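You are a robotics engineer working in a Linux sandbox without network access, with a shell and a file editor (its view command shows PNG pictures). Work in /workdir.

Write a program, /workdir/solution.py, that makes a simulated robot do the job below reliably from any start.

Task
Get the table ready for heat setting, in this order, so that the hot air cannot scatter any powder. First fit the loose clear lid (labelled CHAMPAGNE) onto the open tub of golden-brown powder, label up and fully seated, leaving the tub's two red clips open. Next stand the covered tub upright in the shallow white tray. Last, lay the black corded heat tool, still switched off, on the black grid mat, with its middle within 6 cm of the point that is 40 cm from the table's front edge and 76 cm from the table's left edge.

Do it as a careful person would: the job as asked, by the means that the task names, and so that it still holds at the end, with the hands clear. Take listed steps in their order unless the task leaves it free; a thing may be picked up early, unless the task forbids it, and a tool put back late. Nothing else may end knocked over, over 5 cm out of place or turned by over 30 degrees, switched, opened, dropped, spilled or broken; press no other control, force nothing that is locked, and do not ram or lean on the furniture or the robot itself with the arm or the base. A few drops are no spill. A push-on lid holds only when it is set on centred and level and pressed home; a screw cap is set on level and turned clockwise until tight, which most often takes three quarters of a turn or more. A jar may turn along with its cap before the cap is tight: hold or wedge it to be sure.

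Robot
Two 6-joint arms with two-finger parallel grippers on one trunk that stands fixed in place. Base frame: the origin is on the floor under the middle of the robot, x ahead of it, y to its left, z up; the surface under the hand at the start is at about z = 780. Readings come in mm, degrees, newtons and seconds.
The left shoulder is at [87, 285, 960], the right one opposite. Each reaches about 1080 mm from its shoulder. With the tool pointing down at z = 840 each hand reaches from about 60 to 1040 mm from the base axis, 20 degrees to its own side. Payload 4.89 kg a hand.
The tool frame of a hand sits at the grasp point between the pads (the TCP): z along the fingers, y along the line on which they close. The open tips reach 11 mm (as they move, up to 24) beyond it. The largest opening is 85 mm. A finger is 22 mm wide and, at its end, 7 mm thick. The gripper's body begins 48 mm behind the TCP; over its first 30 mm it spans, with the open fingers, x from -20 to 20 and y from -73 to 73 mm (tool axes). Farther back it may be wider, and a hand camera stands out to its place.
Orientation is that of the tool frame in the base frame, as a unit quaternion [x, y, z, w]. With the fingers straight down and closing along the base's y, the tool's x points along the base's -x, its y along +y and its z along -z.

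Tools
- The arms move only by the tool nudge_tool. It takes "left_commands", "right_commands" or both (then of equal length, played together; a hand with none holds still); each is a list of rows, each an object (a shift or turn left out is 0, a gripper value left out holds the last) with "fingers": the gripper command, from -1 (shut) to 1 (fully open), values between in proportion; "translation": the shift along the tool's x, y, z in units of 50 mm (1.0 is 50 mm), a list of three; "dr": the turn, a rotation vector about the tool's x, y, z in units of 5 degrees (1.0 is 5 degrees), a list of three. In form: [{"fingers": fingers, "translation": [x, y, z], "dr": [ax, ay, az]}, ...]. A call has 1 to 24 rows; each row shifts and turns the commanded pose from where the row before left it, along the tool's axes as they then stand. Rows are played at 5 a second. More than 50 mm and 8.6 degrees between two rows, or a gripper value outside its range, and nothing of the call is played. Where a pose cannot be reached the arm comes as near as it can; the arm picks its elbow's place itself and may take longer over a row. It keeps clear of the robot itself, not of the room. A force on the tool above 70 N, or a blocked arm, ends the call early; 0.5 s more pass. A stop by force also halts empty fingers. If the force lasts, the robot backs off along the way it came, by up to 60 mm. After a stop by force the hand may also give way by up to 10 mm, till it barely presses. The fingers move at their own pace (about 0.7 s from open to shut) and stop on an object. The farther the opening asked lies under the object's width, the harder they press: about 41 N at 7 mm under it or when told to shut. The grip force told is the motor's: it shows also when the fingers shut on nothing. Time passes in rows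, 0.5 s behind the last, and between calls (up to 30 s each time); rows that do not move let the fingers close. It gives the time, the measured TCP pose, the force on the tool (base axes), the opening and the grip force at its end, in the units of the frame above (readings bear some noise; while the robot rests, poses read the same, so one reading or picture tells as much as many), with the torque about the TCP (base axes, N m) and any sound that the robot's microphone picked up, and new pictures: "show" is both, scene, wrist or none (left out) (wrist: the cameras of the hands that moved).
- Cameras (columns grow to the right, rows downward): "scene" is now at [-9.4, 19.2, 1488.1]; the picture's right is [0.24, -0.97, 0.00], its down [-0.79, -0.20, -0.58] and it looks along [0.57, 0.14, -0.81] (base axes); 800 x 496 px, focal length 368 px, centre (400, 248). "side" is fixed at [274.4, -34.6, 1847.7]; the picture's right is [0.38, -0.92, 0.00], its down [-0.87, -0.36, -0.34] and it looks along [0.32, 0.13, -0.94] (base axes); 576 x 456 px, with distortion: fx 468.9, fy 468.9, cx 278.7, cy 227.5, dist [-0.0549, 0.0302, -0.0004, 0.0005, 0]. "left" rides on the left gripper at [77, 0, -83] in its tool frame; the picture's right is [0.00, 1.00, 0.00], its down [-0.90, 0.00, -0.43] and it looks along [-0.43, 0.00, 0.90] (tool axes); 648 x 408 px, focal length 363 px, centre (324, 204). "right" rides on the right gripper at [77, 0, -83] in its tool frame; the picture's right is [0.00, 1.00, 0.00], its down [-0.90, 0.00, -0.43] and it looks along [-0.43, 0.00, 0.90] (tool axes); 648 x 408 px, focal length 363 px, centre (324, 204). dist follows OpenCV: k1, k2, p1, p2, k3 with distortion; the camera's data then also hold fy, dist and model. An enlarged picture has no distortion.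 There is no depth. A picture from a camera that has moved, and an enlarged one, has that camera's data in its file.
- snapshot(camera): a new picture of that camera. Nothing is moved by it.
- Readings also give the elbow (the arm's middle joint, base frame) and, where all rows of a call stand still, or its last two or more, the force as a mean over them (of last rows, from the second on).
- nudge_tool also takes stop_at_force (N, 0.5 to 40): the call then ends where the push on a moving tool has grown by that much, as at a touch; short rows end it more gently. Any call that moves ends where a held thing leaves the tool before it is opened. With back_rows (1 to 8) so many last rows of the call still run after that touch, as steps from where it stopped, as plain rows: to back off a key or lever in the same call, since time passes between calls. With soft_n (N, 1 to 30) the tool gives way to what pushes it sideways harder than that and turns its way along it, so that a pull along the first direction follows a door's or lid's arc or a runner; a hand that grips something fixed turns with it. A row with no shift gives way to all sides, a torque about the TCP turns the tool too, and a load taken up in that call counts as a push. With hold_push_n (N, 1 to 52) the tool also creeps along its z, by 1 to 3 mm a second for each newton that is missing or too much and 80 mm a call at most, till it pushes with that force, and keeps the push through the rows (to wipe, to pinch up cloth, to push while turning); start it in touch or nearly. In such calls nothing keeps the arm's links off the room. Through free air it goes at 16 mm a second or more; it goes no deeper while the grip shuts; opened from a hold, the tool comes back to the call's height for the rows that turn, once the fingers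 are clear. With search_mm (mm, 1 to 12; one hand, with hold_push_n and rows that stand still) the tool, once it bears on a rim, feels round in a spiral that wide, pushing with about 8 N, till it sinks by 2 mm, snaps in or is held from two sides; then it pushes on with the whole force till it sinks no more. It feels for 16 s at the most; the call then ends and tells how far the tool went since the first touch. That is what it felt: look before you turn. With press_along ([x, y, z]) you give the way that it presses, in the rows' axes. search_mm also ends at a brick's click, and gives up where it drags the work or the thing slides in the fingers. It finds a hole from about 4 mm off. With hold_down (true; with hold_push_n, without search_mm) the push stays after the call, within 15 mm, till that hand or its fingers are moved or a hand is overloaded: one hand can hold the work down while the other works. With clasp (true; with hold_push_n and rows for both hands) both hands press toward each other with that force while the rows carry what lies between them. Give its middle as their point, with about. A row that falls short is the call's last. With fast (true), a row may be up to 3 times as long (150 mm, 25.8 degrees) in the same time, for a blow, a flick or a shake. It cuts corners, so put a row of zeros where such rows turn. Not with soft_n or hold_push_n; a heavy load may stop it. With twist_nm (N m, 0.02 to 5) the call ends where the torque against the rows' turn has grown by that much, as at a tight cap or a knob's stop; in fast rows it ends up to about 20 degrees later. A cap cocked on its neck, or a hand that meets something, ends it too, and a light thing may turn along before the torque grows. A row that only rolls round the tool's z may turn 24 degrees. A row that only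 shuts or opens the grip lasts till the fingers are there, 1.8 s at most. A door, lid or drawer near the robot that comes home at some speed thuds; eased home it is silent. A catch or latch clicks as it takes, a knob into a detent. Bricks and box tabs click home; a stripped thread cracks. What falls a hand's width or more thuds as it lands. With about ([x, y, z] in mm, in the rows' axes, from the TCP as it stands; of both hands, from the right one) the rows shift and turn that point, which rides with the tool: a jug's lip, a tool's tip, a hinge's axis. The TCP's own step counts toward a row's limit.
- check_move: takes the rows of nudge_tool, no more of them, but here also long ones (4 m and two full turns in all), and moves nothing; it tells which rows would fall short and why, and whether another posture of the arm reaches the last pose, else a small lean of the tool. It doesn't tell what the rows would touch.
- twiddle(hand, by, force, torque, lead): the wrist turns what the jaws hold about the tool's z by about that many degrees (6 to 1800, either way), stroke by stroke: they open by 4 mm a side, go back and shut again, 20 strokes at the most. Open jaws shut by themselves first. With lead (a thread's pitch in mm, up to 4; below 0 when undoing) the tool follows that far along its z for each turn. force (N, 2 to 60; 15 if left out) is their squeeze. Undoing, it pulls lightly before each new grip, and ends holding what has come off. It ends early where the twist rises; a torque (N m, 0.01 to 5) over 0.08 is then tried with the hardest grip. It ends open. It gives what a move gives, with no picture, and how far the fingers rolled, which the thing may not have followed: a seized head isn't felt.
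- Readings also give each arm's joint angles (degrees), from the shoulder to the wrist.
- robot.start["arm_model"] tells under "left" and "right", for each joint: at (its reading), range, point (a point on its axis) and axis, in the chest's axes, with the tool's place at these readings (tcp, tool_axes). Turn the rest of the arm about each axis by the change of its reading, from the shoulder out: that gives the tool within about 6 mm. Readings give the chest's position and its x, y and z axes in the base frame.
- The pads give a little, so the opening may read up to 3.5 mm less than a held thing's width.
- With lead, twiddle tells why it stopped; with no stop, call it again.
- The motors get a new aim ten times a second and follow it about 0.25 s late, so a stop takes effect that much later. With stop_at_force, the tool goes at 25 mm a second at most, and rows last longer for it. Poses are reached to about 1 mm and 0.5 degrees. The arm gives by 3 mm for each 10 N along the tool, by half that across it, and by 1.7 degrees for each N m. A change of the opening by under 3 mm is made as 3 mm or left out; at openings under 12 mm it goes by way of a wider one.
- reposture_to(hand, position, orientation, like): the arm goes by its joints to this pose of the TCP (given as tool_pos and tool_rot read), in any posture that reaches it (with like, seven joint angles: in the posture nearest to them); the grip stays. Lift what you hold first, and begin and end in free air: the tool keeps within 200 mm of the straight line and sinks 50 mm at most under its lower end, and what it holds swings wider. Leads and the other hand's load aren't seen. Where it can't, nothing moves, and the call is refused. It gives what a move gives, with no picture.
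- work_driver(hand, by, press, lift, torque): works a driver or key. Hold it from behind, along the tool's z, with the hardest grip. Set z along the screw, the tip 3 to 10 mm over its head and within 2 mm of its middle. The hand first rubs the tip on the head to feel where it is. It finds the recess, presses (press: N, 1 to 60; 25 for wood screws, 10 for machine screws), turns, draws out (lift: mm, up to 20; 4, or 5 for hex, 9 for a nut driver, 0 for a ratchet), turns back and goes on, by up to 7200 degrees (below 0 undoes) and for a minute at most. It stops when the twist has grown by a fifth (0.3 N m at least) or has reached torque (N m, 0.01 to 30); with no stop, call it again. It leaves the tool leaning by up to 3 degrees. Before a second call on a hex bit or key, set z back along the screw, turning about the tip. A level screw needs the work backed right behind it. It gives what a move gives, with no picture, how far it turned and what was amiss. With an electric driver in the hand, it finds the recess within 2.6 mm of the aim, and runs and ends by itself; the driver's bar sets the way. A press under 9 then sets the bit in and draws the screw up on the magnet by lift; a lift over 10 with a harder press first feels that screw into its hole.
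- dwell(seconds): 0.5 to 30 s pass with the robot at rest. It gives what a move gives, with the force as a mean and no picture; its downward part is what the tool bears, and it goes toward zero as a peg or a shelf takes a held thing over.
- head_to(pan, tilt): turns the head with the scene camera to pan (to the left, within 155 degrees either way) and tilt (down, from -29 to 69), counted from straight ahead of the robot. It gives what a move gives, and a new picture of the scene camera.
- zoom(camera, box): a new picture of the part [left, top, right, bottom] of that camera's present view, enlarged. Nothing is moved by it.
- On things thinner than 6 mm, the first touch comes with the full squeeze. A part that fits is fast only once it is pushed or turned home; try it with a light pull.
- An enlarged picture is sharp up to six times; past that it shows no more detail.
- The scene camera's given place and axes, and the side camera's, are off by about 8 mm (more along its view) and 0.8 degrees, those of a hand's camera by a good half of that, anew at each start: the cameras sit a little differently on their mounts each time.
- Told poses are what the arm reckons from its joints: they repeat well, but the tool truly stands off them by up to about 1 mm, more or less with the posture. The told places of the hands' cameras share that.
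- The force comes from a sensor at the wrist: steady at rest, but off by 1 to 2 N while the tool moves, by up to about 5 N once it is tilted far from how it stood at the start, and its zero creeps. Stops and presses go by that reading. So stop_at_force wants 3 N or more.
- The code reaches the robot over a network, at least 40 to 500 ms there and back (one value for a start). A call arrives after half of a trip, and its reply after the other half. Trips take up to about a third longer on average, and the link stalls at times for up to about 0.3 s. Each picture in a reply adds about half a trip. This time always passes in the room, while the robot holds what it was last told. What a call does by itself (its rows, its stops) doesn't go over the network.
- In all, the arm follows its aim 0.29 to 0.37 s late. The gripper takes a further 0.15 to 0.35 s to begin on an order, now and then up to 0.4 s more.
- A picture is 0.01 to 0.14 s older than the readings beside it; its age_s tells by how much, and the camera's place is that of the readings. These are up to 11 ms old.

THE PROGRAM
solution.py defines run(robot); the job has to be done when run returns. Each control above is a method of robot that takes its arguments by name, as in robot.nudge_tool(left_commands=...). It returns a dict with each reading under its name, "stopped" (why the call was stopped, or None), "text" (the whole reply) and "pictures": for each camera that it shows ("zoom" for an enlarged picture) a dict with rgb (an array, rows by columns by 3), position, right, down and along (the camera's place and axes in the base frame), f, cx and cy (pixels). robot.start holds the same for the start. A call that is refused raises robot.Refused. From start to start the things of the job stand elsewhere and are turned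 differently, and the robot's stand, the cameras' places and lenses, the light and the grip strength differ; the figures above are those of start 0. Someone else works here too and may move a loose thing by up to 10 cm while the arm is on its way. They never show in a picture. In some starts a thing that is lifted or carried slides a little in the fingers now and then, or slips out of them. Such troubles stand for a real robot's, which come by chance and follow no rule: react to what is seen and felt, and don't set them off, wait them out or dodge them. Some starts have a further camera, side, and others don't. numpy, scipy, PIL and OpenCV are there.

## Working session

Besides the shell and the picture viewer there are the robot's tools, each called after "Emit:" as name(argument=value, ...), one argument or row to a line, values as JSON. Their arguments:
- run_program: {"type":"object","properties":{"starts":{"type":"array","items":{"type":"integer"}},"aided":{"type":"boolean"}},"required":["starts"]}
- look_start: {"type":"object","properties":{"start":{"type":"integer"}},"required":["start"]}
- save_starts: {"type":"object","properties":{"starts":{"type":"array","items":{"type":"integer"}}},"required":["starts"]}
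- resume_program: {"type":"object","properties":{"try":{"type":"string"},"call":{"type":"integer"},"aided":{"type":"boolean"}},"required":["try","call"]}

Start 0 reads:
time: 0.0
left_tool_pos: [673.3, 407.0, 1020.1]
left_tool_rot: [0.0, 1.0, 0.0, 0.001]
left_ft_force: [0.0, 0.0, 0.0]
left_moment: [0.0, 0.0, 0.0]
left_opening: 85.1
left_gripper_force: 0.0
left_joint angles: [-11.4, 16.5, 0.0, 89.1, 105.7, 90.0, -11.4]
left_elbow: [179.9, 437.0, 1367.1]
right_tool_pos: [653.6, -160.9, 1027.6]
right_tool_rot: [0.0, 1.0, 0.0, 0.0]
right_ft_force: [0.0, 0.0, 0.0]
right_moment: [0.0, 0.0, 0.0]
right_opening: 85.1
right_gripper_force: 0.0
right_joint angles: [11.6, 20.9, 0.0, 82.0, 102.9, 90.0, 11.6]
right_elbow: [207.1, -383.1, 1357.0]
chest position: [0.1, 0.0, 960.1]
chest axes: [[1.0, -0.0002, 0.0], [0.0002, 1.0, 0.0], [0.0, 0.0, 1.0]]
head pan, tilt: [14.1, 54.2]
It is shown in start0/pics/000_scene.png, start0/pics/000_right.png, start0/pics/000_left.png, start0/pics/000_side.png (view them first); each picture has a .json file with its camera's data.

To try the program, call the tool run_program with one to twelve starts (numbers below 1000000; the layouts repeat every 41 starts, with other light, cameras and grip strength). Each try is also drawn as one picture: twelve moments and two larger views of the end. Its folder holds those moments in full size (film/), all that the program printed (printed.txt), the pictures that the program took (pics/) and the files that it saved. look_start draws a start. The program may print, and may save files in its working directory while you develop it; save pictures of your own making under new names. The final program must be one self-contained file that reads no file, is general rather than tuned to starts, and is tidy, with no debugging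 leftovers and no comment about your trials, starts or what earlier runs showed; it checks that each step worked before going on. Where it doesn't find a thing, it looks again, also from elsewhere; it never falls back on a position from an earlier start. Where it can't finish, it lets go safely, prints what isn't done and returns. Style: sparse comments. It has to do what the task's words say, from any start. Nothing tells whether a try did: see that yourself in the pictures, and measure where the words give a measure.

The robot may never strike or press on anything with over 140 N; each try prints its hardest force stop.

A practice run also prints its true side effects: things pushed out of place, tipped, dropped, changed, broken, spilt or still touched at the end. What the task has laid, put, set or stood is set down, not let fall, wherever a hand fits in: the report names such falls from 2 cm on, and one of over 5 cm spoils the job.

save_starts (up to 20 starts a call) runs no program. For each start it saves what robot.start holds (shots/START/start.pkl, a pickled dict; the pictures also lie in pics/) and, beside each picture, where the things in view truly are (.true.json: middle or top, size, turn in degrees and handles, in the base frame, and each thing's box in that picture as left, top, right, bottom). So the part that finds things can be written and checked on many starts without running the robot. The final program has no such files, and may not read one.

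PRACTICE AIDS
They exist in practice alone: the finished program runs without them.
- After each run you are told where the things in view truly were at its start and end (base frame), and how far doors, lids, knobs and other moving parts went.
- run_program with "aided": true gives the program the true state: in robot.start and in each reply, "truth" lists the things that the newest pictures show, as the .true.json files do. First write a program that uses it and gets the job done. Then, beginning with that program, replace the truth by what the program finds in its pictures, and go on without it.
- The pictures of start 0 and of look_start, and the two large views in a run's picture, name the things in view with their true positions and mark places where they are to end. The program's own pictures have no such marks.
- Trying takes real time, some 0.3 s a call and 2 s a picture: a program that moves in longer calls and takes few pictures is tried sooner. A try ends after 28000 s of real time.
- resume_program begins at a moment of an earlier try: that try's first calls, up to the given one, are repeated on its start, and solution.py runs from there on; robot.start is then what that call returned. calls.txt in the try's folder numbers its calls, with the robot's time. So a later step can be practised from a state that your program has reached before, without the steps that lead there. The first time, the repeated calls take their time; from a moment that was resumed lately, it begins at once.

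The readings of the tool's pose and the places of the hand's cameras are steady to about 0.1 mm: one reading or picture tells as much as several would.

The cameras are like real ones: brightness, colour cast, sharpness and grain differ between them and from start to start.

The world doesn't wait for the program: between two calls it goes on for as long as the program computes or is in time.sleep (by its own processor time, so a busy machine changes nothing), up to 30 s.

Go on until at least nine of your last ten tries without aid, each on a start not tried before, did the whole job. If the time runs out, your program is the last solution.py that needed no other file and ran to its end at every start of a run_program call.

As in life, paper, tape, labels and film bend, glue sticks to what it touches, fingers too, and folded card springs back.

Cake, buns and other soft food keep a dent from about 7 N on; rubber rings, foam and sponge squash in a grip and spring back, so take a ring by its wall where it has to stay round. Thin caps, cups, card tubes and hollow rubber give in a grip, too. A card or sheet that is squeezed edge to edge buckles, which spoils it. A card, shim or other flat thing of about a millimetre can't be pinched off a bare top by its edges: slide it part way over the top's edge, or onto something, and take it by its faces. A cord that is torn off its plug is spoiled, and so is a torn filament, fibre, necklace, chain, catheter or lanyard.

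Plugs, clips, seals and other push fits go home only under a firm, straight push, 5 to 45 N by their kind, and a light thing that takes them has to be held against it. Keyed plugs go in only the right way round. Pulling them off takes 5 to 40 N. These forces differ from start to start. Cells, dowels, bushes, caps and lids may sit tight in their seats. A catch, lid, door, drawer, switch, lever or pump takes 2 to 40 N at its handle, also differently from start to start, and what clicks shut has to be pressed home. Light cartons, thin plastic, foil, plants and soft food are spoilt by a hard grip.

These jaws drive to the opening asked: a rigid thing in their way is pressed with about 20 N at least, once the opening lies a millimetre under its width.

```bash
cd /workdir; ls -laR . | head -50; cat start0/pics/*.json; nproc; free -g; python3 -c "import cv2, scipy, numpy; print(cv2.__version__, scipy.__version__, numpy.__version__)"; python3 --version; pip list 2>/dev/null
```

```text
.:
total 16
drwxr-xr-x  4 agent agent 4096 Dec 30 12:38 .
drwxr-xr-x 22 root  root  4096 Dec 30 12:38 ..
drwxr-xr-x  2 agent agent 4096 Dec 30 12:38 pics
drwxr-xr-x  3 agent agent 4096 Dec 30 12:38 start0

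./pics:
total 8
drwxr-xr-x 2 agent agent 4096 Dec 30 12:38 .
drwxr-xr-x 4 agent agent 4096 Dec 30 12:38 ..

./start0:
total 12
drwxr-xr-x 3 agent agent 4096 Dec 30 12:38 .
drwxr-xr-x 4 agent agent 4096 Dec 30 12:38 ..
drwxr-xr-x 2 agent agent 4096 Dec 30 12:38 pics

./start0/pics:
total 1808
drwxr-xr-x 2 agent agent   4096 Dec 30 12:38 .
drwxr-xr-x 3 agent agent   4096 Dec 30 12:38 ..
-rw-r--r-- 1 agent agent    195 Jan  1  1970 000_left.json
-rw-r--r-- 1 agent agent 438050 Jan  1  1970 000_left.png
-rw-r--r-- 1 agent agent    193 Jan  1  1970 000_right.json
-rw-r--r-- 1 agent agent 376666 Jan  1  1970 000_right.png
-rw-r--r-- 1 agent agent    193 Jan  1  1970 000_scene.json
-rw-r--r-- 1 agent agent 599114 Jan  1  1970 000_scene.png
-rw-r--r-- 1 agent agent    274 Jan  1  1970 000_side.json
-rw-r--r-- 1 agent agent 407916 Jan  1  1970 000_side.png
{"position": [595.6, 407.6, 1103.5], "right": [-0.0005, 1.0, -0.0022], "down": [0.9022, 0.0015, 0.4313], "along": [0.4313, -0.0018, -0.9022], "f": 362.9, "cx": 324.0, "cy": 204.0, "age_s": 0.054}{"position": [576.6, -161.8, 1112.3], "right": [-0.0008, 1.0, -0.0024], "down": [0.903, 0.0018, 0.4298], "along": [0.4298, -0.0018, -0.903], "f": 362.9, "cx": 324.0, "cy": 204.0, "age_s": 0.04}{"position": [-9.4, 19.2, 1488.1], "right": [0.2427, -0.9701, 0.0], "down": [-0.7873, -0.197, -0.5843], "along": [0.5668, 0.1418, -0.8115], "f": 368.3, "cx": 400.0, "cy": 248.0, "age_s": 0.023}{"position": [274.4, -34.6, 1847.7], "right": [0.384, -0.9233, 0.0], "down": [-0.8673, -0.3607, -0.3429], "along": [0.3166, 0.1317, -0.9394], "f": 468.9, "cx": 278.7, "cy": 227.5, "fy": 468.9, "dist": [-0.0549, 0.0302, -0.0004, 0.0005, 0], "model": "radial", "age_s": 0.029}2
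               total        used        free      shared  buff/cache   available
Mem:               3           0           3           0           0           3
Swap:              0           0           0
4.12.0 1.16.1 2.3.5
Python 3.13.15
```

View /workdir/start0/pics/000_scene.png

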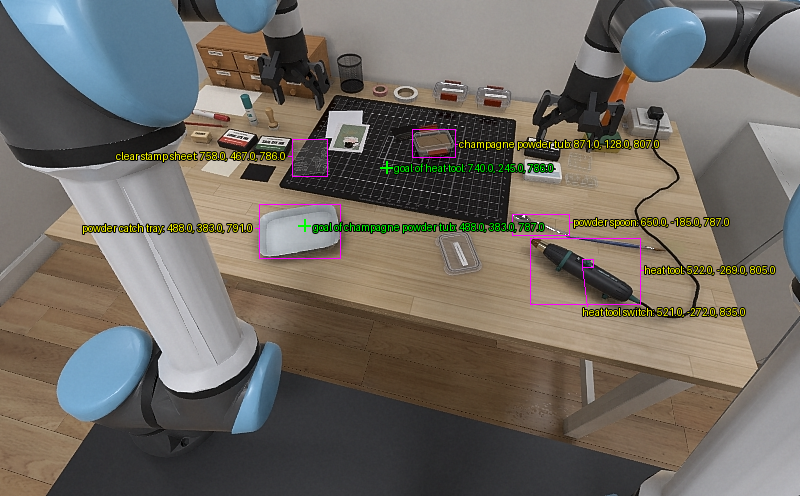

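View /workdir/start0/pics/000_right.png

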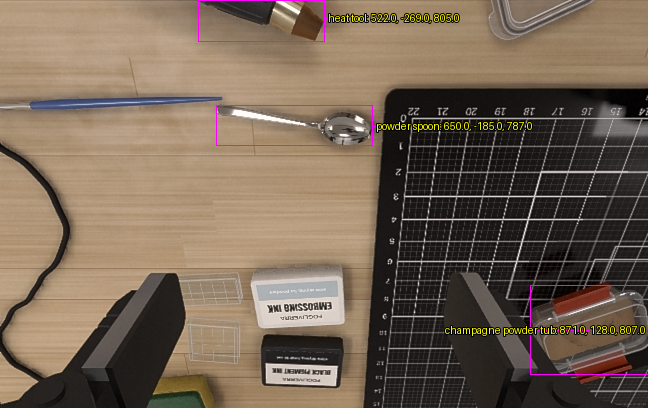

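View /workdir/start0/pics/000_left.png

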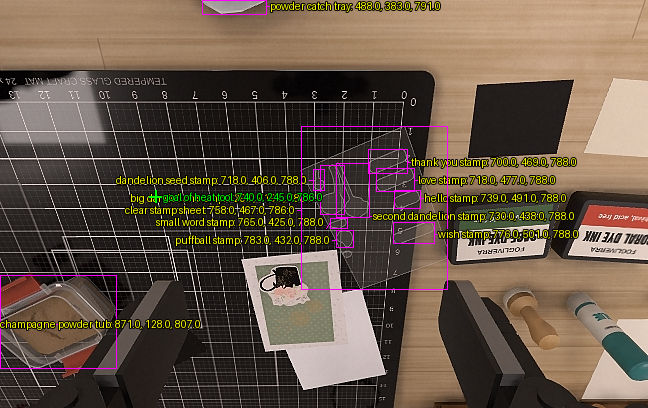

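View /workdir/start0/pics/000_side.png

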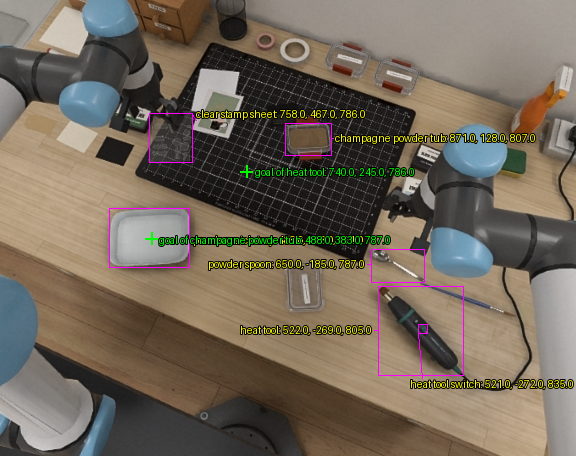

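Emit:
save_starts(
  starts=[0,1,2,3,4,5,6,7,8,9,10,11,12,13,14,15,16,17,18,19],
)

```text
shots/0: start.pkl, pics/000_scene.true.json, pics/000_right.true.json, pics/000_left.true.json, pics/000_side.true.json
shots/1: start.pkl, pics/000_scene.true.json, pics/000_right.true.json, pics/000_left.true.json, pics/000_side.true.json
shots/2: start.pkl, pics/000_scene.true.json, pics/000_right.true.json, pics/000_left.true.json, pics/000_side.true.json
shots/3: start.pkl, pics/000_scene.true.json, pics/000_right.true.json, pics/000_left.true.json, pics/000_side.true.json
shots/4: start.pkl, pics/000_scene.true.json, pics/000_right.true.json, pics/000_left.true.json, pics/000_side.true.json
shots/5: start.pkl, pics/000_scene.true.json, pics/000_right.true.json, pics/000_left.true.json, pics/000_side.true.json
shots/6: start.pkl, pics/000_scene.true.json, pics/000_right.true.json, pics/000_left.true.json, pics/000_side.true.json
shots/7: start.pkl, pics/000_scene.true.json, pics/000_right.true.json, pics/000_left.true.json, pics/000_side.true.json
shots/8: start.pkl, pics/000_scene.true.json, pics/000_right.true.json, pics/000_left.true.json, pics/000_side.true.json
shots/9: start.pkl, pics/000_scene.true.json, pics/000_right.true.json, pics/000_left.true.json, pics/000_side.true.json
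shots/10: start.pkl, pics/000_scene.true.json, pics/000_right.true.json, pics/000_left.true.json, pics/000_side.true.json
shots/11: start.pkl, pics/000_scene.true.json, pics/000_right.true.json, pics/000_left.true.json, pics/000_side.true.json
shots/12: start.pkl, pics/000_scene.true.json, pics/000_right.true.json, pics/000_left.true.json, pics/000_side.true.json
shots/13: start.pkl, pics/000_scene.true.json, pics/000_right.true.json, pics/000_left.true.json, pics/000_side.true.json
shots/14: start.pkl, pics/000_scene.true.json, pics/000_right.true.json, pics/000_left.true.json, pics/000_side.true.json
shots/15: start.pkl, pics/000_scene.true.json, pics/000_right.true.json, pics/000_left.true.json, pics/000_side.true.json
shots/16: start.pkl, pics/000_scene.true.json, pics/000_right.true.json, pics/000_left.true.json, pics/000_side.true.json
shots/17: start.pkl, pics/000_scene.true.json, pics/000_right.true.json, pics/000_left.true.json, pics/000_side.true.json
shots/18: start.pkl, pics/000_scene.true.json, pics/000_right.true.json, pics/000_left.true.json, pics/000_side.true.json
shots/19: start.pkl, pics/000_scene.true.json, pics/000_right.true.json, pics/000_left.true.json, pics/000_side.true.json
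```

```bash
cd /workdir; ls -R shots/0; cat shots/0/pics/000_scene.true.json; echo; python3 -c "
import pickle
d=pickle.load(open('shots/0/start.pkl','rb'))
for k,v in d.items():
    if k=='pictures':
        for c,p in v.items(): print(c,{a:(b if a!='rgb' else b.shape) for a,b in p.items()})
    else: print(k,':',v)
"
```

```text
shots/0:
pics
start.pkl

shots/0/pics:
000_left.json
000_left.png
000_left.true.json
000_right.json
000_right.png
000_right.true.json
000_scene.json
000_scene.png
000_scene.true.json
000_side.json
000_side.png
000_side.true.json
{"time_s": 0.0, "things": [{"name": "champagne powder tub", "centre": [871.0, 128.0, 807.0], "size": [77.0, 110.0, 42.0], "yaw": -154.0, "tilt": 0, "foot_top_z": [786.0, 828.0], "box": [412, 129, 455, 157]}, {"name": "powder catch tray", "centre": [488.0, 383.0, 791.0], "size": [189.0, 140.0, 21.0], "yaw": 116.0, "tilt": 0, "foot_top_z": [780.0, 801.0], "box": [259, 204, 340, 258]}, {"name": "heat tool", "centre": [522.0, -269.0, 805.0], "size": [242.0, 42.0, 49.0], "yaw": -117.0, "tilt": 0, "foot_top_z": [780.0, 829.0], "box": [530, 238, 640, 304]}, {"name": "glass mat", "top": [740.0, 245.0, 786.0], "size": [180.0, 120.0], "yaw": -90.0}, {"name": "dandelion seed stamp", "centre": [718.0, 406.0, 788.0], "size": [11.0, 21.0, 3.0], "yaw": -90.0, "tilt": 0, "foot_top_z": [787.0, 790.0]}, {"name": "big dandelion stamp", "centre": [729.0, 419.0, 788.0], "size": [23.0, 52.0, 3.0], "yaw": -90.0, "tilt": 0, "foot_top_z": [787.0, 790.0]}, {"name": "thank you stamp", "centre": [700.0, 469.0, 788.0], "size": [34.0, 23.0, 3.0], "yaw": -90.0, "tilt": 0, "foot_top_z": [787.0, 790.0]}, {"name": "powder spoon", "centre": [650.0, -185.0, 787.0], "size": [140.0, 29.0, 14.0], "yaw": 82.0, "tilt": 0, "foot_top_z": [780.0, 794.0], "handles":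 [[647.0, -204.0, 787.0]], "box": [512, 214, 569, 235]}, {"name": "second dandelion stamp", "centre": [730.0, 438.0, 788.0], "size": [33.0, 57.0, 3.0], "yaw": -90.0, "tilt": 0, "foot_top_z": [787.0, 790.0]}, {"name": "love stamp", "centre": [718.0, 477.0, 788.0], "size": [34.0, 23.0, 3.0], "yaw": -90.0, "tilt": 0, "foot_top_z": [787.0, 790.0]}, {"name": "small word stamp", "centre": [765.0, 425.0, 788.0], "size": [15.0, 11.0, 3.0], "yaw": -90.0, "tilt": 0, "foot_top_z": [787.0, 790.0]}, {"name": "hello stamp", "centre": [739.0, 491.0, 788.0], "size": [24.0, 18.0, 3.0], "yaw": -90.0, "tilt": 0, "foot_top_z": [787.0, 790.0]}, {"name": "clear stamp sheet", "centre": [758.0, 467.0, 786.0], "size": [102.0, 152.0, 1.0], "yaw": -66.0, "tilt": 0, "foot_top_z": [786.0, 787.0], "box": [292, 139, 327, 176]}, {"name": "puffball stamp", "centre": [783.0, 432.0, 788.0], "size": [17.0, 19.0, 3.0], "yaw": -90.0, "tilt": 0, "foot_top_z": [787.0, 790.0]}, {"name": "heat tool switch", "centre": [521.0, -272.0, 835.0], "moves": "slides", "axis": [0.46, 0.89, 0.0], "now": 0.0, "shut_open": [0.0, 8.0], "box": [582, 259, 593, 267]}, {"name": "wish stamp", "centre": [776.0, 501.0, 788.0], "size": [39.0, 25.0, 3.0], "yaw": -90.0, "tilt": 0, "foot_top_z": [787.0, 790.0]}]}
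stopped : None
text : time: 0.0
left_tool_pos: [673.3, 407.0, 1020.1]
left_tool_rot: [0.0, 1.0, 0.0, 0.001]
left_ft_force: [0.0, 0.0, 0.0]
left_moment: [0.0, 0.0, 0.0]
left_opening: 85.1
left_gripper_force: 0.0
left_joint angles: [-11.4, 16.5, 0.0, 89.1, 105.7, 90.0, -11.4]
left_elbow: [179.9, 437.0, 1367.1]
right_tool_pos: [653.6, -160.9, 1027.6]
right_tool_rot: [0.0, 1.0, 0.0, 0.0]
right_ft_force: [0.0, 0.0, 0.0]
right_moment: [0.0, 0.0, 0.0]
right_opening: 85.1
right_gripper_force: 0.0
right_joint angles: [11.6, 20.9, 0.0, 82.0, 102.9, 90.0, 11.6]
right_elbow: [207.1, -383.1, 1357.0]
chest position: [0.1, 0.0, 960.1]
chest axes: [[1.0, -0.0002, 0.0], [0.0002, 1.0, 0.0], [0.0, 0.0, 1.0]]
head pan, tilt: [14.1, 54.2]
time : 0.0
left_tool_pos : [673.3, 407.0, 1020.1]
left_tool_rot : [0.0, 1.0, 0.0, 0.001]
left_ft_force : [0.0, 0.0, 0.0]
left_moment : [0.0, 0.0, 0.0]
left_opening : 85.1
left_gripper_force : 0.0
left_joint angles : [-11.4, 16.5, 0.0, 89.1, 105.7, 90.0, -11.4]
left_elbow : [179.9, 437.0, 1367.1]
right_tool_pos : [653.6, -160.9, 1027.6]
right_tool_rot : [0.0, 1.0, 0.0, 0.0]
right_ft_force : [0.0, 0.0, 0.0]
right_moment : [0.0, 0.0, 0.0]
right_opening : 85.1
right_gripper_force : 0.0
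right_joint angles : [11.6, 20.9, 0.0, 82.0, 102.9, 90.0, 11.6]
right_elbow : [207.1, -383.1, 1357.0]
chest position : [0.1, 0.0, 960.1]
chest axes : [[1.0, -0.0002, 0.0], [0.0002, 1.0, 0.0], [0.0, 0.0, 1.0]]
head pan, tilt : [14.1, 54.2]
scene {'position': array([  -9.4,   19.2, 1488.1]), 'right': array([ 0.2427, -0.9701,  0.    ]), 'down': array([-0.7873, -0.197 , -0.5843]), 'along': array([ 0.5668,  0.1418, -0.8115]), 'f': 368.3, 'cx': 400.0, 'cy': 248.0, 'age_s': 0.023, 'rgb': (496, 800, 3)}
right {'position': array([ 576.6, -161.8, 1112.3]), 'right': array([-8.0e-04,  1.0e+00, -2.4e-03]), 'down': array([0.903 , 0.0018, 0.4298]), 'along': array([ 0.4298, -0.0018, -0.903 ]), 'f': 362.9, 'cx': 324.0, 'cy': 204.0, 'age_s': 0.04, 'rgb': (408, 648, 3)}
left {'position': array([ 595.6,  407.6, 1103.5]), 'right': array([-5.0e-04,  1.0e+00, -2.2e-03]), 'down': array([0.9022, 0.0015, 0.4313]), 'along': array([ 0.4313, -0.0018, -0.9022]), 'f': 362.9, 'cx': 324.0, 'cy': 204.0, 'age_s': 0.054, 'rgb': (408, 648, 3)}
side {'position': array([ 274.4,  -34.6, 1847.7]), 'right': array([ 0.384 , -0.9233,  0.    ]), 'down': array([-0.8673, -0.3607, -0.3429]), 'along': array([ 0.3166,  0.1317, -0.9394]), 'f': 468.9, 'cx': 278.7, 'cy': 227.5, 'fy': 468.9, 'dist': array([-0.0549,  0.0302, -0.0004,  0.0005,  0.    ]), 'model': 'radial', 'age_s': 0.029, 'rgb': (456, 576, 3)}
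arm_model : {'left': {'at': [-11.44, 16.52, 0.0, 89.09, 105.66, 89.98, -11.42], 'range': [[-170.0, 170.0], [-95.0, 112.0], [0.0, 0.0], [2.0, 164.0], [-66.0, 273.0], [-170.0, 170.0], [-175.0, 175.0]], 'point': [[60.0, 420.0, 0.0], [87.4, 284.7, 0.0], [87.4, 284.7, 0.0], [179.8, 437.1, 407.5], [549.9, 512.0, 302.0], [575.1, 387.5, 302.0], [673.2, 407.3, 202.1]], 'axis': [[0.0, 0.0, -1.0], [-0.1983, 0.9801, 0.0], [0.0, 0.0, 0.0], [-0.1983, 0.9801, 0.0], [0.1983, -0.9801, 0.0], [0.9801, 0.1983, 0.001], [-0.0011, 0.0001, 1.0]], 'slides': [False, False, False, False, False, False, False], 'tcp': [673.3, 407.3, 60.1], 'tool_axes': [[-1.0, -0.0003, -0.0011], [-0.0003, 1.0, -0.0001], [0.0011, -0.0001, -1.0]]}, 'right': {'at': [11.65, 20.93, 0.0, 81.98, 102.87, 89.99, 11.62], 'range': [[-170.0, 170.0], [-95.0, 112.0], [0.0, 0.0], [2.0, 164.0], [-66.0, 273.0], [-170.0, 170.0], [-175.0, 175.0]], 'point': [[60.0, -420.0, 0.0], [32.1, -284.8, 0.0], [32.1, -284.8, 0.0], [207.3, -382.5, 397.0], [581.5, -305.3, 309.4], [555.9, -181.0, 309.4], [653.7, -160.8, 209.3]], 'axis': [[0.0, 0.0, 1.0], [-0.2019, 0.9794, 0.0], [0.0, 0.0, 0.0], [-0.2019, 0.9794, 0.0], [0.2019, -0.9794, 0.0], [-0.9794, -0.2019, 0.0006], [-0.0006, 0.0, -1.0]], 'slides': [False, False, False, False, False, False, False], 'tcp': [653.7, -160.8, 67.3], 'tool_axes': [[-1.0, -0.0004, 0.0006], [-0.0004, 1.0, 0.0], [-0.0006, 0.0, -1.0]]}}
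```

Emit:
save_starts(
  starts=[20,21,22,23,24,25,26,27,28,29,30,31,32,33,34,35,36,37,38,39],
)

```text
shots/20: start.pkl, pics/000_scene.true.json, pics/000_right.true.json, pics/000_left.true.json, pics/000_side.true.json
shots/21: start.pkl, pics/000_scene.true.json, pics/000_right.true.json, pics/000_left.true.json, pics/000_side.true.json
shots/22: start.pkl, pics/000_scene.true.json, pics/000_right.true.json, pics/000_left.true.json, pics/000_side.true.json
shots/23: start.pkl, pics/000_scene.true.json, pics/000_right.true.json, pics/000_left.true.json, pics/000_side.true.json
shots/24: start.pkl, pics/000_scene.true.json, pics/000_right.true.json, pics/000_left.true.json, pics/000_side.true.json
shots/25: start.pkl, pics/000_scene.true.json, pics/000_right.true.json, pics/000_left.true.json, pics/000_side.true.json
shots/26: start.pkl, pics/000_scene.true.json, pics/000_right.true.json, pics/000_left.true.json, pics/000_side.true.json
shots/27: start.pkl, pics/000_scene.true.json, pics/000_right.true.json, pics/000_left.true.json, pics/000_side.true.json
shots/28: start.pkl, pics/000_scene.true.json, pics/000_right.true.json, pics/000_left.true.json, pics/000_side.true.json
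shots/29: start.pkl, pics/000_scene.true.json, pics/000_right.true.json, pics/000_left.true.json, pics/000_side.true.json
shots/30: start.pkl, pics/000_scene.true.json, pics/000_right.true.json, pics/000_left.true.json, pics/000_side.true.json
shots/31: start.pkl, pics/000_scene.true.json, pics/000_right.true.json, pics/000_left.true.json, pics/000_side.true.json
shots/32: start.pkl, pics/000_scene.true.json, pics/000_right.true.json, pics/000_left.true.json, pics/000_side.true.json
shots/33: start.pkl, pics/000_scene.true.json, pics/000_right.true.json, pics/000_left.true.json, pics/000_side.true.json
shots/34: start.pkl, pics/000_scene.true.json, pics/000_right.true.json, pics/000_left.true.json, pics/000_side.true.json
shots/35: start.pkl, pics/000_scene.true.json, pics/000_right.true.json, pics/000_left.true.json, pics/000_side.true.json
shots/36: start.pkl, pics/000_scene.true.json, pics/000_right.true.json, pics/000_left.true.json, pics/000_side.true.json
shots/37: start.pkl, pics/000_scene.true.json, pics/000_right.true.json, pics/000_left.true.json, pics/000_side.true.json
shots/38: start.pkl, pics/000_scene.true.json, pics/000_right.true.json, pics/000_left.true.json, pics/000_side.true.json
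shots/39: start.pkl, pics/000_scene.true.json, pics/000_right.true.json, pics/000_left.true.json, pics/000_side.true.json
```

Emit:
save_starts(
  starts=[40],
)

```text
shots/40: start.pkl, pics/000_scene.true.json, pics/000_right.true.json, pics/000_left.true.json, pics/000_side.true.json
```

```bash
cd /workdir; cat > summ.py <<'E'
import pickle, json, glob, os
for s in range(41):
    if not os.path.exists(f'shots/{s}/start.pkl'): continue
    d=pickle.load(open(f'shots/{s}/start.pkl','rb'))
    th={}
    for f in glob.glob(f'shots/{s}/pics/*.true.json'):
        for t in json.load(open(f))['things']: th[t['name']]=t
    names=[n for n in th if 'stamp' not in n or 'sheet' in n]
    print(s, list(d['pictures']), d['left_tool_pos'], d['right_tool_pos'], d['head pan, tilt'], d['pictures']['scene']['position'], d['chest position'])
    print('    ', '; '.join(f"{n.split()[-1]} {[int(x) for x in th[n].get('centre',th[n].get('top'))]} {th[n].get('yaw')}" for n in sorted(names)))
E
python3 summ.py
```

```text
0 ['scene', 'right', 'left', 'side'] [673.3, 407.0, 1020.1] [653.6, -160.9, 1027.6] [14.1, 54.2] [  -9.4   19.2 1488.1] [0.1, 0.0, 960.1]
     tub [871, 128, 807] -154.0; sheet [758, 467, 786] -66.0; mat [740, 245, 786] -90.0; tool [522, -269, 805] -117.0; switch [521, -272, 835] None; tray [488, 383, 791] 116.0; spoon [650, -185, 787] 82.0
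1 ['scene', 'right', 'left', 'side'] [592.0, 316.9, 1105.4] [633.4, -195.5, 1063.4] [-1.9, 47.8] [  -0.    -2.9 1497.4] [-0.1, -0.1, 960.0]
     tub [1064, 140, 807] -50.0; lid [570, 0, 786] -65.0; lid [895, -185, 793] -86.0; pad [895, -185, 787] -86.0; sheet [808, 467, 786] -66.0; brush [685, -360, 785] -88.0; mat [790, 245, 786] -90.0; tool [796, -352, 805] -97.0; switch [795, -355, 835] None; block [885, -290, 789] -87.0; tray [486, 410, 791] 167.0; spoon [700, -185, 787] 82.0
2 ['scene', 'right', 'left', 'side'] [545.3, 330.5, 1088.3] [538.3, -154.7, 1077.0] [2.3, 50.7] [  -3.     3.4 1493.1] [0.1, -0.2, 959.9]
     card [715, 585, 780] None; tub [729, 179, 807] 64.0; lid [570, 0, 786] -65.0; sheet [808, 467, 786] -66.0; brush [685, -360, 785] -88.0; mat [790, 245, 786] -90.0; tool [910, -479, 805] 17.0; clip [707, 133, 822] None; tray [541, 496, 791] -3.0; spoon [700, -185, 787] 82.0; clip [752, 226, 816] None
3 ['scene', 'right', 'left', 'side'] [543.8, 277.2, 1064.1] [511.9, -226.4, 1113.9] [-2.5, 50.7] [  -3.    -3.6 1493.1] [-0.0, 0.1, 960.1]
     card [665, 585, 780] None; tub [955, 132, 807] -68.0; lid [520, 0, 786] -65.0; sheet [758, 467, 786] -66.0; brush [635, -360, 785] -88.0; panel [869, 383, 787] None; sticker [842, 368, 788] -90.0; mat [740, 245, 786] -90.0; panel [871, 381, 787] None; tool [579, -472, 805] 94.0; switch [579, -469, 835] None; tray [488, 235, 791] 135.0; spoon [650, -185, 787] 82.0
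4 ['scene', 'right', 'left', 'side'] [519.5, 471.1, 1026.7] [551.0, -102.7, 1101.6] [10.6, 43.1] [   2.9   16.7 1504.7] [0.1, -0.1, 960.0]
     card [665, 585, 780] None; tub [840, 302, 807] -92.0; lid [520, 0, 786] -65.0; sheet [758, 467, 786] -66.0; mat [740, 245, 786] -90.0; tool [521, -318, 805] 94.0; switch [521, -315, 835] None; tray [440, 509, 791] 154.0; spoon [650, -185, 787] 82.0; lid [770, 585, 793] -85.0; pad [770, 585, 787] -85.0
5 ['scene', 'right', 'left', 'side'] [652.6, 353.5, 1041.2] [547.8, -118.9, 1055.1] [17.9, 38.6] [   3.6   29.  1511.8] [-0.1, 0.1, 960.1]
     tub [784, 35, 807] -156.0; lid [570, 50, 786] -65.0; sheet [808, 517, 786] -66.0; brush [685, -310, 785] -88.0; sticker [892, 418, 788] -90.0; mat [790, 295, 786] -90.0; tool [843, -354, 805] -8.0; tray [474, 381, 791] -36.0; spoon [700, -135, 787] 82.0; clip [736, 14, 816] None
6 ['scene', 'right', 'left', 'side'] [557.9, 223.1, 1075.3] [661.6, -249.9, 1076.8] [-14.3, 53.6] [  -8.7  -19.6 1489. ] [0.2, -0.1, 960.2]
     tub [818, 61, 807] 96.0; lid [520, 0, 786] -65.0; lid [845, -185, 793] -86.0; pad [845, -185, 787] -86.0; brush [635, -360, 785] -88.0; mat [740, 245, 786] -90.0; tool [743, -343, 805] -101.0; switch [742, -346, 835] None; clip [823, 10, 822] None; block [835, -290, 789] -87.0; tray [424, 195, 791] -113.0; spoon [650, -185, 787] 82.0; clip [813, 113, 816] None; block [915, -290, 786] -96.0
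7 ['scene', 'right', 'left', 'side'] [561.9, 293.6, 1069.0] [609.2, -251.7, 1033.3] [-18.3, 57.1] [ -14.2  -23.7 1484.2] [0.1, -0.0, 959.9]
     tub [937, 183, 807] 72.0; lid [470, -50, 786] -65.0; lid [795, -235, 793] -86.0; pad [795, -235, 787] -86.0; sheet [708, 417, 786] -66.0; brush [585, -410, 785] -88.0; mat [690, 195, 786] -90.0; tool [779, -522, 805] -127.0; block [785, -340, 789] -87.0; tray [377, 203, 791] -63.0; spoon [600, -235, 787] 82.0
8 ['scene', 'right', 'left', 'side'] [628.7, 395.8, 1084.3] [548.9, -114.4, 1125.7] [6.2, 43.1] [   3.9    9.8 1504.7] [0.1, -0.0, 960.1]
     card [665, 585, 780] None; tub [998, 122, 807] 96.0; lid [520, 0, 786] -65.0; sheet [758, 467, 786] -66.0; sticker [842, 368, 788] -90.0; mat [740, 245, 786] -90.0; tool [823, -495, 805] 37.0; tray [431, 500, 791] 132.0; spoon [650, -185, 787] 82.0; lid [770, 585, 793] -85.0
9 ['scene', 'right', 'left', 'side'] [598.6, 342.2, 1100.0] [549.3, -113.2, 1045.0] [21.1, 32.7] [   5.5   35.4 1521.8] [0.1, -0.1, 960.1]
     card [715, 585, 780] None; tub [1032, 137, 807] 121.0; lid [570, 0, 786] -65.0; lid [895, -185, 793] -86.0; sheet [808, 467, 786] -66.0; brush [685, -360, 785] -88.0; mat [790, 245, 786] -90.0; tool [769, -225, 805] 91.0; switch [769, -222, 835] None; tray [570, 527, 791] 121.0; spoon [700, -185, 787] 82.0
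10 ['scene', 'right', 'left', 'side'] [576.2, 388.9, 1032.5] [632.7, -187.2, 1046.9] [0.4, 40.7] [6.5000e+00 7.0000e-01 1.5085e+03] [-0.1, -0.1, 960.1]
     card [715, 585, 780] None; tub [755, 95, 807] 8.0; lid [570, 0, 786] -65.0; sheet [808, 467, 786] -66.0; brush [685, -360, 785] -88.0; mat [790, 245, 786] -90.0; tool [567, -328, 805] -76.0; switch [568, -331, 835] None; clip [705, 88, 822] None; tray [542, 330, 791] 173.0; spoon [700, -185, 787] 82.0
11 ['scene', 'right', 'left', 'side'] [631.8, 385.1, 1089.7] [537.0, -162.8, 1026.0] [-7.4, 54.5] [  -8.   -10.1 1487.7] [0.1, -0.0, 959.9]
     card [665, 535, 780] None; tub [835, 171, 807] -14.0; lid [520, -50, 786] -65.0; sheet [758, 417, 786] -66.0; mat [740, 195, 786] -90.0; tool [546, -305, 805] 87.0; switch [546, -302, 835] None; tray [457, 316, 791] 82.0; spoon [650, -235, 787] 82.0; lid [770, 535, 793] -85.0
12 ['scene', 'right', 'left', 'side'] [521.2, 408.9, 1014.0] [559.6, -22.9, 1074.4] [17.3, 58.0] [ -15.    22.2 1483.1] [-0.0, -0.0, 960.0]
     card [615, 635, 780] None; tub [623, 140, 807] -138.0; lid [470, 50, 786] -65.0; sheet [708, 517, 786] -66.0; sticker [792, 418, 788] -90.0; mat [690, 295, 786] -90.0; tool [456, -170, 805] 81.0; switch [457, -167, 835] None; clip [661, 174, 822] None; tray [416, 443, 791] -139.0; spoon [600, -135, 787] 82.0; clip [584, 105, 816] None
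13 ['scene', 'right', 'left', 'side'] [575.9, 336.3, 1013.3] [472.4, -45.9, 1100.8] [19.1, 44.2] [-1.5000e+00  2.9300e+01  1.5028e+03] [0.3, 0.2, 959.9]
     card [665, 635, 780] None; tub [828, 185, 807] -21.0; lid [520, 50, 786] -65.0; sheet [758, 517, 786] -66.0; panel [869, 433, 787] None; sticker [842, 418, 788] -90.0; mat [740, 295, 786] -90.0; panel [871, 431, 787] None; tool [725, -251, 805] -82.0; clip [781, 203, 822] None; tray [448, 405, 791] -72.0; spoon [650, -135, 787] 82.0
14 ['scene', 'right', 'left', 'side'] [696.0, 394.7, 1015.9] [530.1, -181.2, 1032.7] [-2.7, 45.9] [   1.8   -4.  1500.3] [-0.1, 0.2, 959.9]
     card [665, 535, 780] None; tub [750, -23, 807] 85.0; sheet [758, 417, 786] -66.0; mat [740, 195, 786] -90.0; tool [556, -404, 805] -103.0; tray [486, 405, 791] -118.0; spoon [650, -235, 787] 82.0; lid [770, 535, 793] -85.0
15 ['scene', 'right', 'left', 'side'] [506.2, 240.9, 1107.9] [511.8, -228.3, 1103.6] [6.6, 47.0] [2.0000e-01 1.0000e+01 1.4985e+03] [0.0, 0.0, 959.9]
     tub [1026, 171, 807] -6.0; lid [520, -50, 786] -65.0; sheet [758, 417, 786] -66.0; brush [635, -410, 785] -88.0; mat [740, 195, 786] -90.0; tool [712, -449, 805] 74.0; switch [713, -446, 835] None; tray [445, 298, 791] -33.0; spoon [650, -235, 787] 82.0
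16 ['scene', 'right', 'left', 'side'] [480.6, 288.4, 1117.2] [538.0, -156.6, 1040.9] [3.6, 45.7] [   1.9    5.6 1500.5] [-0.1, 0.0, 959.9]
     lid [895, -135, 793] -93.0; tub [746, 169, 807] 10.0; lid [470, 50, 786] -65.0; lid [795, -135, 793] -86.0; pad [795, -135, 787] -86.0; brush [585, -310, 785] -88.0; mat [690, 295, 786] -90.0; tool [767, -414, 805] 54.0; switch [768, -412, 835] None; clip [696, 160, 822] None; block [785, -240, 789] -87.0; tray [383, 490, 791] 66.0; spoon [600, -135, 787] 82.0; block [865, -240, 786] -96.0
17 ['scene', 'right', 'left', 'side'] [572.8, 325.3, 1101.0] [604.7, -181.5, 1012.8] [-2.4, 51.1] [  -3.6   -3.4 1492.5] [-0.2, 0.1, 959.9]
     tub [924, 232, 807] 91.0; lid [470, -50, 786] -65.0; lid [795, -235, 793] -86.0; pad [795, -235, 787] -86.0; brush [585, -410, 785] -88.0; mat [690, 195, 786] -90.0; tool [673, -322, 805] -85.0; switch [673, -325, 835] None; block [785, -340, 789] -87.0; tray [414, 174, 791] -38.0; spoon [600, -235, 787] 82.0
18 ['scene', 'right', 'left', 'side'] [640.3, 367.5, 1025.2] [531.6, -177.1, 1070.8] [1.1, 47.6] [2.0000e-01 1.6000e+00 1.4976e+03] [0.1, 0.1, 960.0]
     card [715, 635, 780] None; tub [1005, 166, 807] 76.0; lid [570, 50, 786] -65.0; sheet [808, 517, 786] -66.0; brush [685, -310, 785] -88.0; panel [919, 433, 787] None; sticker [892, 418, 788] -90.0; mat [790, 295, 786] -90.0; panel [921, 431, 787] None; tool [838, -374, 805] -5.0; tray [490, 279, 791] 26.0; spoon [700, -135, 787] 82.0
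19 ['scene', 'right', 'left', 'side'] [635.7, 375.0, 1106.7] [540.7, -148.4, 1109.2] [8.7, 56.9] [ -11.1   11.6 1484.5] [-0.0, 0.0, 960.1]
     tub [880, 60, 807] -117.0; lid [520, 50, 786] -65.0; sheet [758, 517, 786] -66.0; brush [635, -310, 785] -88.0; panel [869, 433, 787] None; sticker [842, 418, 788] -90.0; mat [740, 295, 786] -90.0; tool [747, -243, 805] 90.0; switch [747, -240, 835] None; tray [444, 421, 791] 26.0; spoon [650, -135, 787] 82.0
20 ['scene', 'right', 'left', 'side'] [535.9, 307.2, 1031.9] [548.4, -115.7, 1077.9] [7.4, 39.9] [   6.4   12.  1509.7] [-0.1, -0.1, 960.1]
     card [665, 585, 780] None; tub [1029, 175, 807] 5.0; lid [520, 0, 786] -65.0; lid [845, -185, 793] -86.0; pad [845, -185, 787] -86.0; sheet [758, 467, 786] -66.0; brush [635, -360, 785] -88.0; panel [869, 383, 787] None; sticker [842, 368, 788] -90.0; mat [740, 245, 786] -90.0; panel [871, 381, 787] None; tool [743, -487, 805] 108.0; tray [449, 496, 791] 88.0; spoon [650, -185, 787] 82.0
21 ['scene', 'right', 'left', 'side'] [522.9, 427.4, 1054.4] [543.1, -138.1, 1061.4] [13.5, 53.4] [  -8.3   18.7 1489.2] [0.1, -0.1, 960.1]
     card [715, 635, 780] None; tub [720, 169, 807] 99.0; lid [570, 50, 786] -65.0; brush [685, -310, 785] -88.0; mat [790, 295, 786] -90.0; tool [775, -251, 805] -82.0; switch [776, -254, 835] None; clip [728, 119, 822] None; tray [464, 381, 791] -106.0; spoon [700, -135, 787] 82.0; clip [712, 221, 816] None
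22 ['scene', 'right', 'left', 'side'] [575.0, 174.2, 1078.4] [574.5, -302.2, 1091.8] [2.2, 49.7] [  -1.9    3.2 1494.6] [0.0, -0.2, 959.9]
     tub [927, -117, 807] 77.0; lid [570, -50, 786] -65.0; lid [895, -235, 793] -86.0; pad [895, -235, 787] -86.0; sheet [808, 417, 786] -66.0; brush [685, -410, 785] -88.0; mat [790, 195, 786] -90.0; tool [775, -351, 805] -82.0; switch [775, -354, 835] None; block [885, -340, 789] -87.0; tray [548, 169, 791] -8.0; spoon [700, -235, 787] 82.0
23 ['scene', 'right', 'left', 'side'] [662.7, 392.9, 1055.3] [554.7, -218.6, 1026.6] [0.3, 60.4] [-1.4600e+01  5.0000e-01  1.4799e+03] [-0.0, -0.1, 959.9]
     card [665, 585, 780] None; tub [681, 47, 807] -65.0; lid [520, 0, 786] -65.0; sheet [758, 467, 786] -66.0; brush [635, -360, 785] -88.0; sticker [842, 368, 788] -90.0; mat [740, 245, 786] -90.0; tool [836, -508, 805] -78.0; tray [475, 381, 791] 63.0; spoon [650, -185, 787] 82.0
24 ['scene', 'right', 'left', 'side'] [638.1, 309.0, 1124.7] [536.6, -160.6, 1118.8] [-2.4, 61.3] [ -15.9   -3.  1478.9] [0.0, -0.1, 960.1]
     tub [699, 293, 807] -25.0; lid [470, -50, 786] -65.0; sheet [708, 417, 786] -66.0; sticker [792, 318, 788] -90.0; mat [690, 195, 786] -90.0; tool [742, -564, 805] -10.0; clip [653, 314, 822] None; tray [371, 358, 791] 117.0; spoon [600, -235, 787] 82.0; clip [747, 271, 816] None
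25 ['scene', 'right', 'left', 'side'] [571.4, 381.7, 1011.1] [665.5, -235.0, 1041.6] [-11.1, 56.9] [ -11.6  -14.6 1484.5] [-0.0, -0.2, 960.0]
     tub [948, 300, 807] 21.0; lid [795, -185, 793] -86.0; pad [795, -185, 787] -86.0; sheet [708, 467, 786] -66.0; mat [690, 245, 786] -90.0; tool [668, -345, 805] -87.0; switch [668, -348, 835] None; block [785, -290, 789] -87.0; tray [432, 170, 791] -4.0; spoon [600, -185, 787] 82.0
26 ['scene', 'right', 'left', 'side'] [690.7, 299.8, 1046.1] [502.0, -247.8, 1040.8] [-10.9, 54.7] [  -9.   -14.8 1487.4] [-0.1, -0.2, 959.8]
     tub [983, 16, 807] -4.0; sheet [758, 417, 786] -66.0; panel [869, 333, 787] None; sticker [842, 318, 788] -90.0; mat [740, 195, 786] -90.0; panel [871, 331, 787] None; tool [842, -524, 805] 24.0; tray [414, 154, 791] -67.0; spoon [650, -235, 787] 82.0
27 ['scene', 'right', 'left', 'side'] [572.1, 369.3, 1081.1] [548.5, -115.6, 1068.0] [2.6, 45.7] [   2.     4.  1500.6] [0.0, -0.0, 959.9]
     card [715, 535, 780] None; tub [821, 286, 807] 143.0; lid [570, -50, 786] -65.0; sheet [808, 417, 786] -66.0; mat [790, 195, 786] -90.0; tool [607, -301, 805] 87.0; switch [607, -298, 835] None; clip [862, 255, 823] None; tray [491, 440, 791] -13.0; spoon [700, -235, 787] 82.0; clip [779, 317, 816] None
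28 ['scene', 'right', 'left', 'side'] [524.5, 196.5, 1113.6] [623.2, -295.2, 1109.1] [-16.9, 55.7] [ -12.1  -22.4 1486. ] [0.1, -0.0, 960.0]
     tub [656, 53, 807] 149.0; lid [470, 0, 786] -65.0; lid [795, -185, 793] -86.0; pad [795, -185, 787] -86.0; brush [585, -360, 785] -88.0; mat [690, 245, 786] -90.0; tool [735, -465, 805] -19.0; switch [738, -466, 835] None; clip [700, 27, 822] None; block [785, -290, 789] -87.0; tray [378, 182, 791] 98.0; spoon [600, -185, 787] 82.0; clip [611, 80, 816] None; block [865, -290, 786] -96.0
29 ['scene', 'right', 'left', 'side'] [595.9, 410.6, 1007.1] [551.5, -96.4, 1041.4] [14.6, 54.6] [  -9.9   19.8 1487.6] [0.0, -0.2, 959.9]
     card [715, 585, 780] None; tub [1054, 267, 807] -37.0; lid [570, 0, 786] -65.0; sheet [808, 467, 786] -66.0; mat [790, 245, 786] -90.0; tool [533, -345, 805] 179.0; switch [530, -345, 835] None; tray [537, 463, 791] -16.0; spoon [700, -185, 787] 82.0; lid [820, 585, 793] -85.0
30 ['scene', 'right', 'left', 'side'] [599.4, 346.4, 1080.4] [625.0, -206.3, 1096.4] [-0.9, 51.0] [-3.4000e+00 -1.3000e+00  1.4926e+03] [-0.1, 0.0, 959.9]
     tub [942, 223, 807] -157.0; lid [795, -135, 793] -86.0; sheet [708, 517, 786] -66.0; brush [585, -310, 785] -88.0; sticker [792, 418, 788] -90.0; mat [690, 295, 786] -90.0; tool [723, -401, 805] 28.0; switch [725, -399, 835] None; block [785, -240, 789] -87.0; tray [422, 327, 791] 49.0; spoon [600, -135, 787] 82.0
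31 ['scene', 'right', 'left', 'side'] [524.0, 198.9, 1124.7] [643.4, -259.0, 1081.5] [5.0, 51.3] [  -3.9    7.1 1492.3] [0.1, 0.0, 960.0]
     lid [895, -185, 793] -93.0; pad [895, -185, 787] -93.0; tub [924, 109, 807] -99.0; lid [470, 0, 786] -65.0; lid [795, -185, 793] -86.0; pad [795, -185, 787] -86.0; brush [585, -360, 785] -88.0; mat [690, 245, 786] -90.0; tool [740, -508, 805] -64.0; switch [742, -511, 835] None; block [785, -290, 789] -87.0; tray [393, 237, 791] -145.0; spoon [600, -185, 787] 82.0; block [865, -290, 786] -96.0
32 ['scene', 'right', 'left', 'side'] [520.4, 380.8, 1069.8] [555.9, -66.3, 1063.0] [8.1, 44.9] [   1.9   12.6 1501.8] [-0.0, -0.1, 959.9]
     card [665, 585, 780] None; tub [967, 338, 808] 30.0; lid [520, 0, 786] -65.0; lid [845, -185, 793] -86.0; pad [845, -185, 787] -86.0; sheet [758, 467, 786] -66.0; mat [740, 245, 786] -90.0; tool [526, -240, 805] 123.0; switch [525, -238, 835] None; tray [454, 539, 791] -119.0; spoon [650, -185, 787] 82.0
33 ['scene', 'right', 'left', 'side'] [574.8, 447.3, 1078.8] [472.9, -34.1, 1108.2] [-1.2, 46.6] [ 1.2000e+00 -1.8000e+00  1.4992e+03] [-0.2, 0.1, 960.1]
     card [715, 635, 780] None; tub [841, 340, 807] 116.0; lid [570, 50, 786] -65.0; sheet [808, 517, 786] -66.0; mat [790, 295, 786] -90.0; tool [873, -397, 805] -166.0; clip [864, 294, 822] None; tray [519, 425, 791] -167.0; spoon [700, -135, 787] 82.0; clip [818, 387, 816] None
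34 ['scene', 'right', 'left', 'side'] [582.3, 460.3, 1070.6] [558.1, -51.1, 1076.8] [-0.5, 64.1] [-1.9600e+01 -6.0000e-01  1.4755e+03] [0.1, -0.0, 959.9]
     card [615, 585, 780] None; tub [675, 333, 807] -136.0; lid [470, 0, 786] -65.0; sheet [708, 467, 786] -66.0; mat [690, 245, 786] -90.0; tool [529, -428, 805] -96.0; clip [712, 368, 822] None; tray [407, 435, 791] 33.0; spoon [600, -185, 787] 82.0; clip [637, 297, 816] None; lid [720, 585, 793] -85.0
35 ['scene', 'right', 'left', 'side'] [563.3, 520.9, 1047.7] [556.8, -62.7, 1067.6] [9.5, 50.7] [  -4.2   13.8 1493. ] [-0.0, 0.1, 959.9]
     card [665, 635, 780] None; tub [730, 373, 807] -58.0; lid [520, 50, 786] -65.0; sheet [758, 517, 786] -66.0; mat [740, 295, 786] -90.0; tool [819, -439, 805] 99.0; clip [703, 416, 822] None; tray [467, 384, 791] 81.0; spoon [650, -135, 787] 82.0; lid [770, 635, 793] -85.0
36 ['scene', 'right', 'left', 'side'] [649.5, 317.9, 1038.1] [604.8, -232.0, 1082.1] [0.6, 46.7] [1.100e+00 9.000e-01 1.499e+03] [0.1, -0.0, 960.0]
     tub [1014, 149, 807] -108.0; sheet [758, 467, 786] -66.0; brush [635, -360, 785] -88.0; panel [869, 383, 787] None; sticker [842, 368, 788] -90.0; mat [740, 245, 786] -90.0; tool [686, -428, 805] 93.0; switch [686, -425, 835] None; tray [462, 260, 791] 40.0; spoon [650, -185, 787] 82.0
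37 ['scene', 'right', 'left', 'side'] [579.1, 354.1, 1110.4] [545.7, -126.7, 1012.0] [7.5, 57.5] [ -11.6    9.8 1483.7] [-0.1, -0.2, 960.1]
     tub [691, 181, 807] -78.0; lid [520, 0, 786] -65.0; lid [845, -185, 793] -86.0; pad [845, -185, 787] -86.0; brush [635, -360, 785] -88.0; mat [740, 245, 786] -90.0; tool [720, -419, 805] -79.0; switch [721, -422, 835] None; clip [680, 231, 822] None; tray [433, 454, 791] 59.0; spoon [650, -185, 787] 82.0; clip [702, 129, 816] None
38 ['scene', 'right', 'left', 'side'] [662.0, 404.3, 1109.7] [606.8, -145.0, 1070.5] [-5.5, 41.0] [   7.5   -9.  1506.4] [0.1, -0.1, 960.1]
     tub [787, 98, 807] 155.0; lid [520, 0, 786] -65.0; lid [845, -185, 793] -86.0; sheet [758, 467, 786] -66.0; brush [635, -360, 786] -88.0; mat [740, 245, 786] -90.0; tool [499, -219, 805] -144.0; switch [497, -220, 835] None; tray [496, 371, 791] 79.0; spoon [650, -185, 787] 82.0
39 ['scene', 'right', 'left', 'side'] [626.0, 351.1, 1062.1] [542.5, -139.8, 1035.6] [1.8, 46.8] [1.0000e+00 2.7000e+00 1.4989e+03] [0.0, -0.1, 959.9]
     card [715, 535, 780] None; tub [1051, 235, 807] -177.0; lid [570, -50, 786] -65.0; sheet [808, 417, 786] -66.0; sticker [892, 318, 788] -90.0; mat [790, 195, 786] -90.0; tool [810, -413, 805] 92.0; tray [548, 209, 791] 71.0; spoon [700, -235, 787] 82.0; lid [820, 535, 793] -85.0; pad [820, 535, 787] -85.0
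40 ['scene', 'right', 'left', 'side'] [613.7, 399.7, 1055.2] [558.3, -46.5, 1026.7] [8.8, 50.0] [  -3.2   12.9 1494.1] [-0.1, 0.1, 960.1]
     tub [643, 244, 807] 132.0; lid [470, 50, 786] -65.0; sheet [708, 517, 786] -66.0; sticker [792, 418, 788] -90.0; mat [690, 295, 786] -90.0; tool [766, -447, 805] 54.0; clip [677, 206, 822] None; tray [411, 465, 791] 117.0; spoon [600, -135, 787] 82.0; clip [608, 283, 816] None
```

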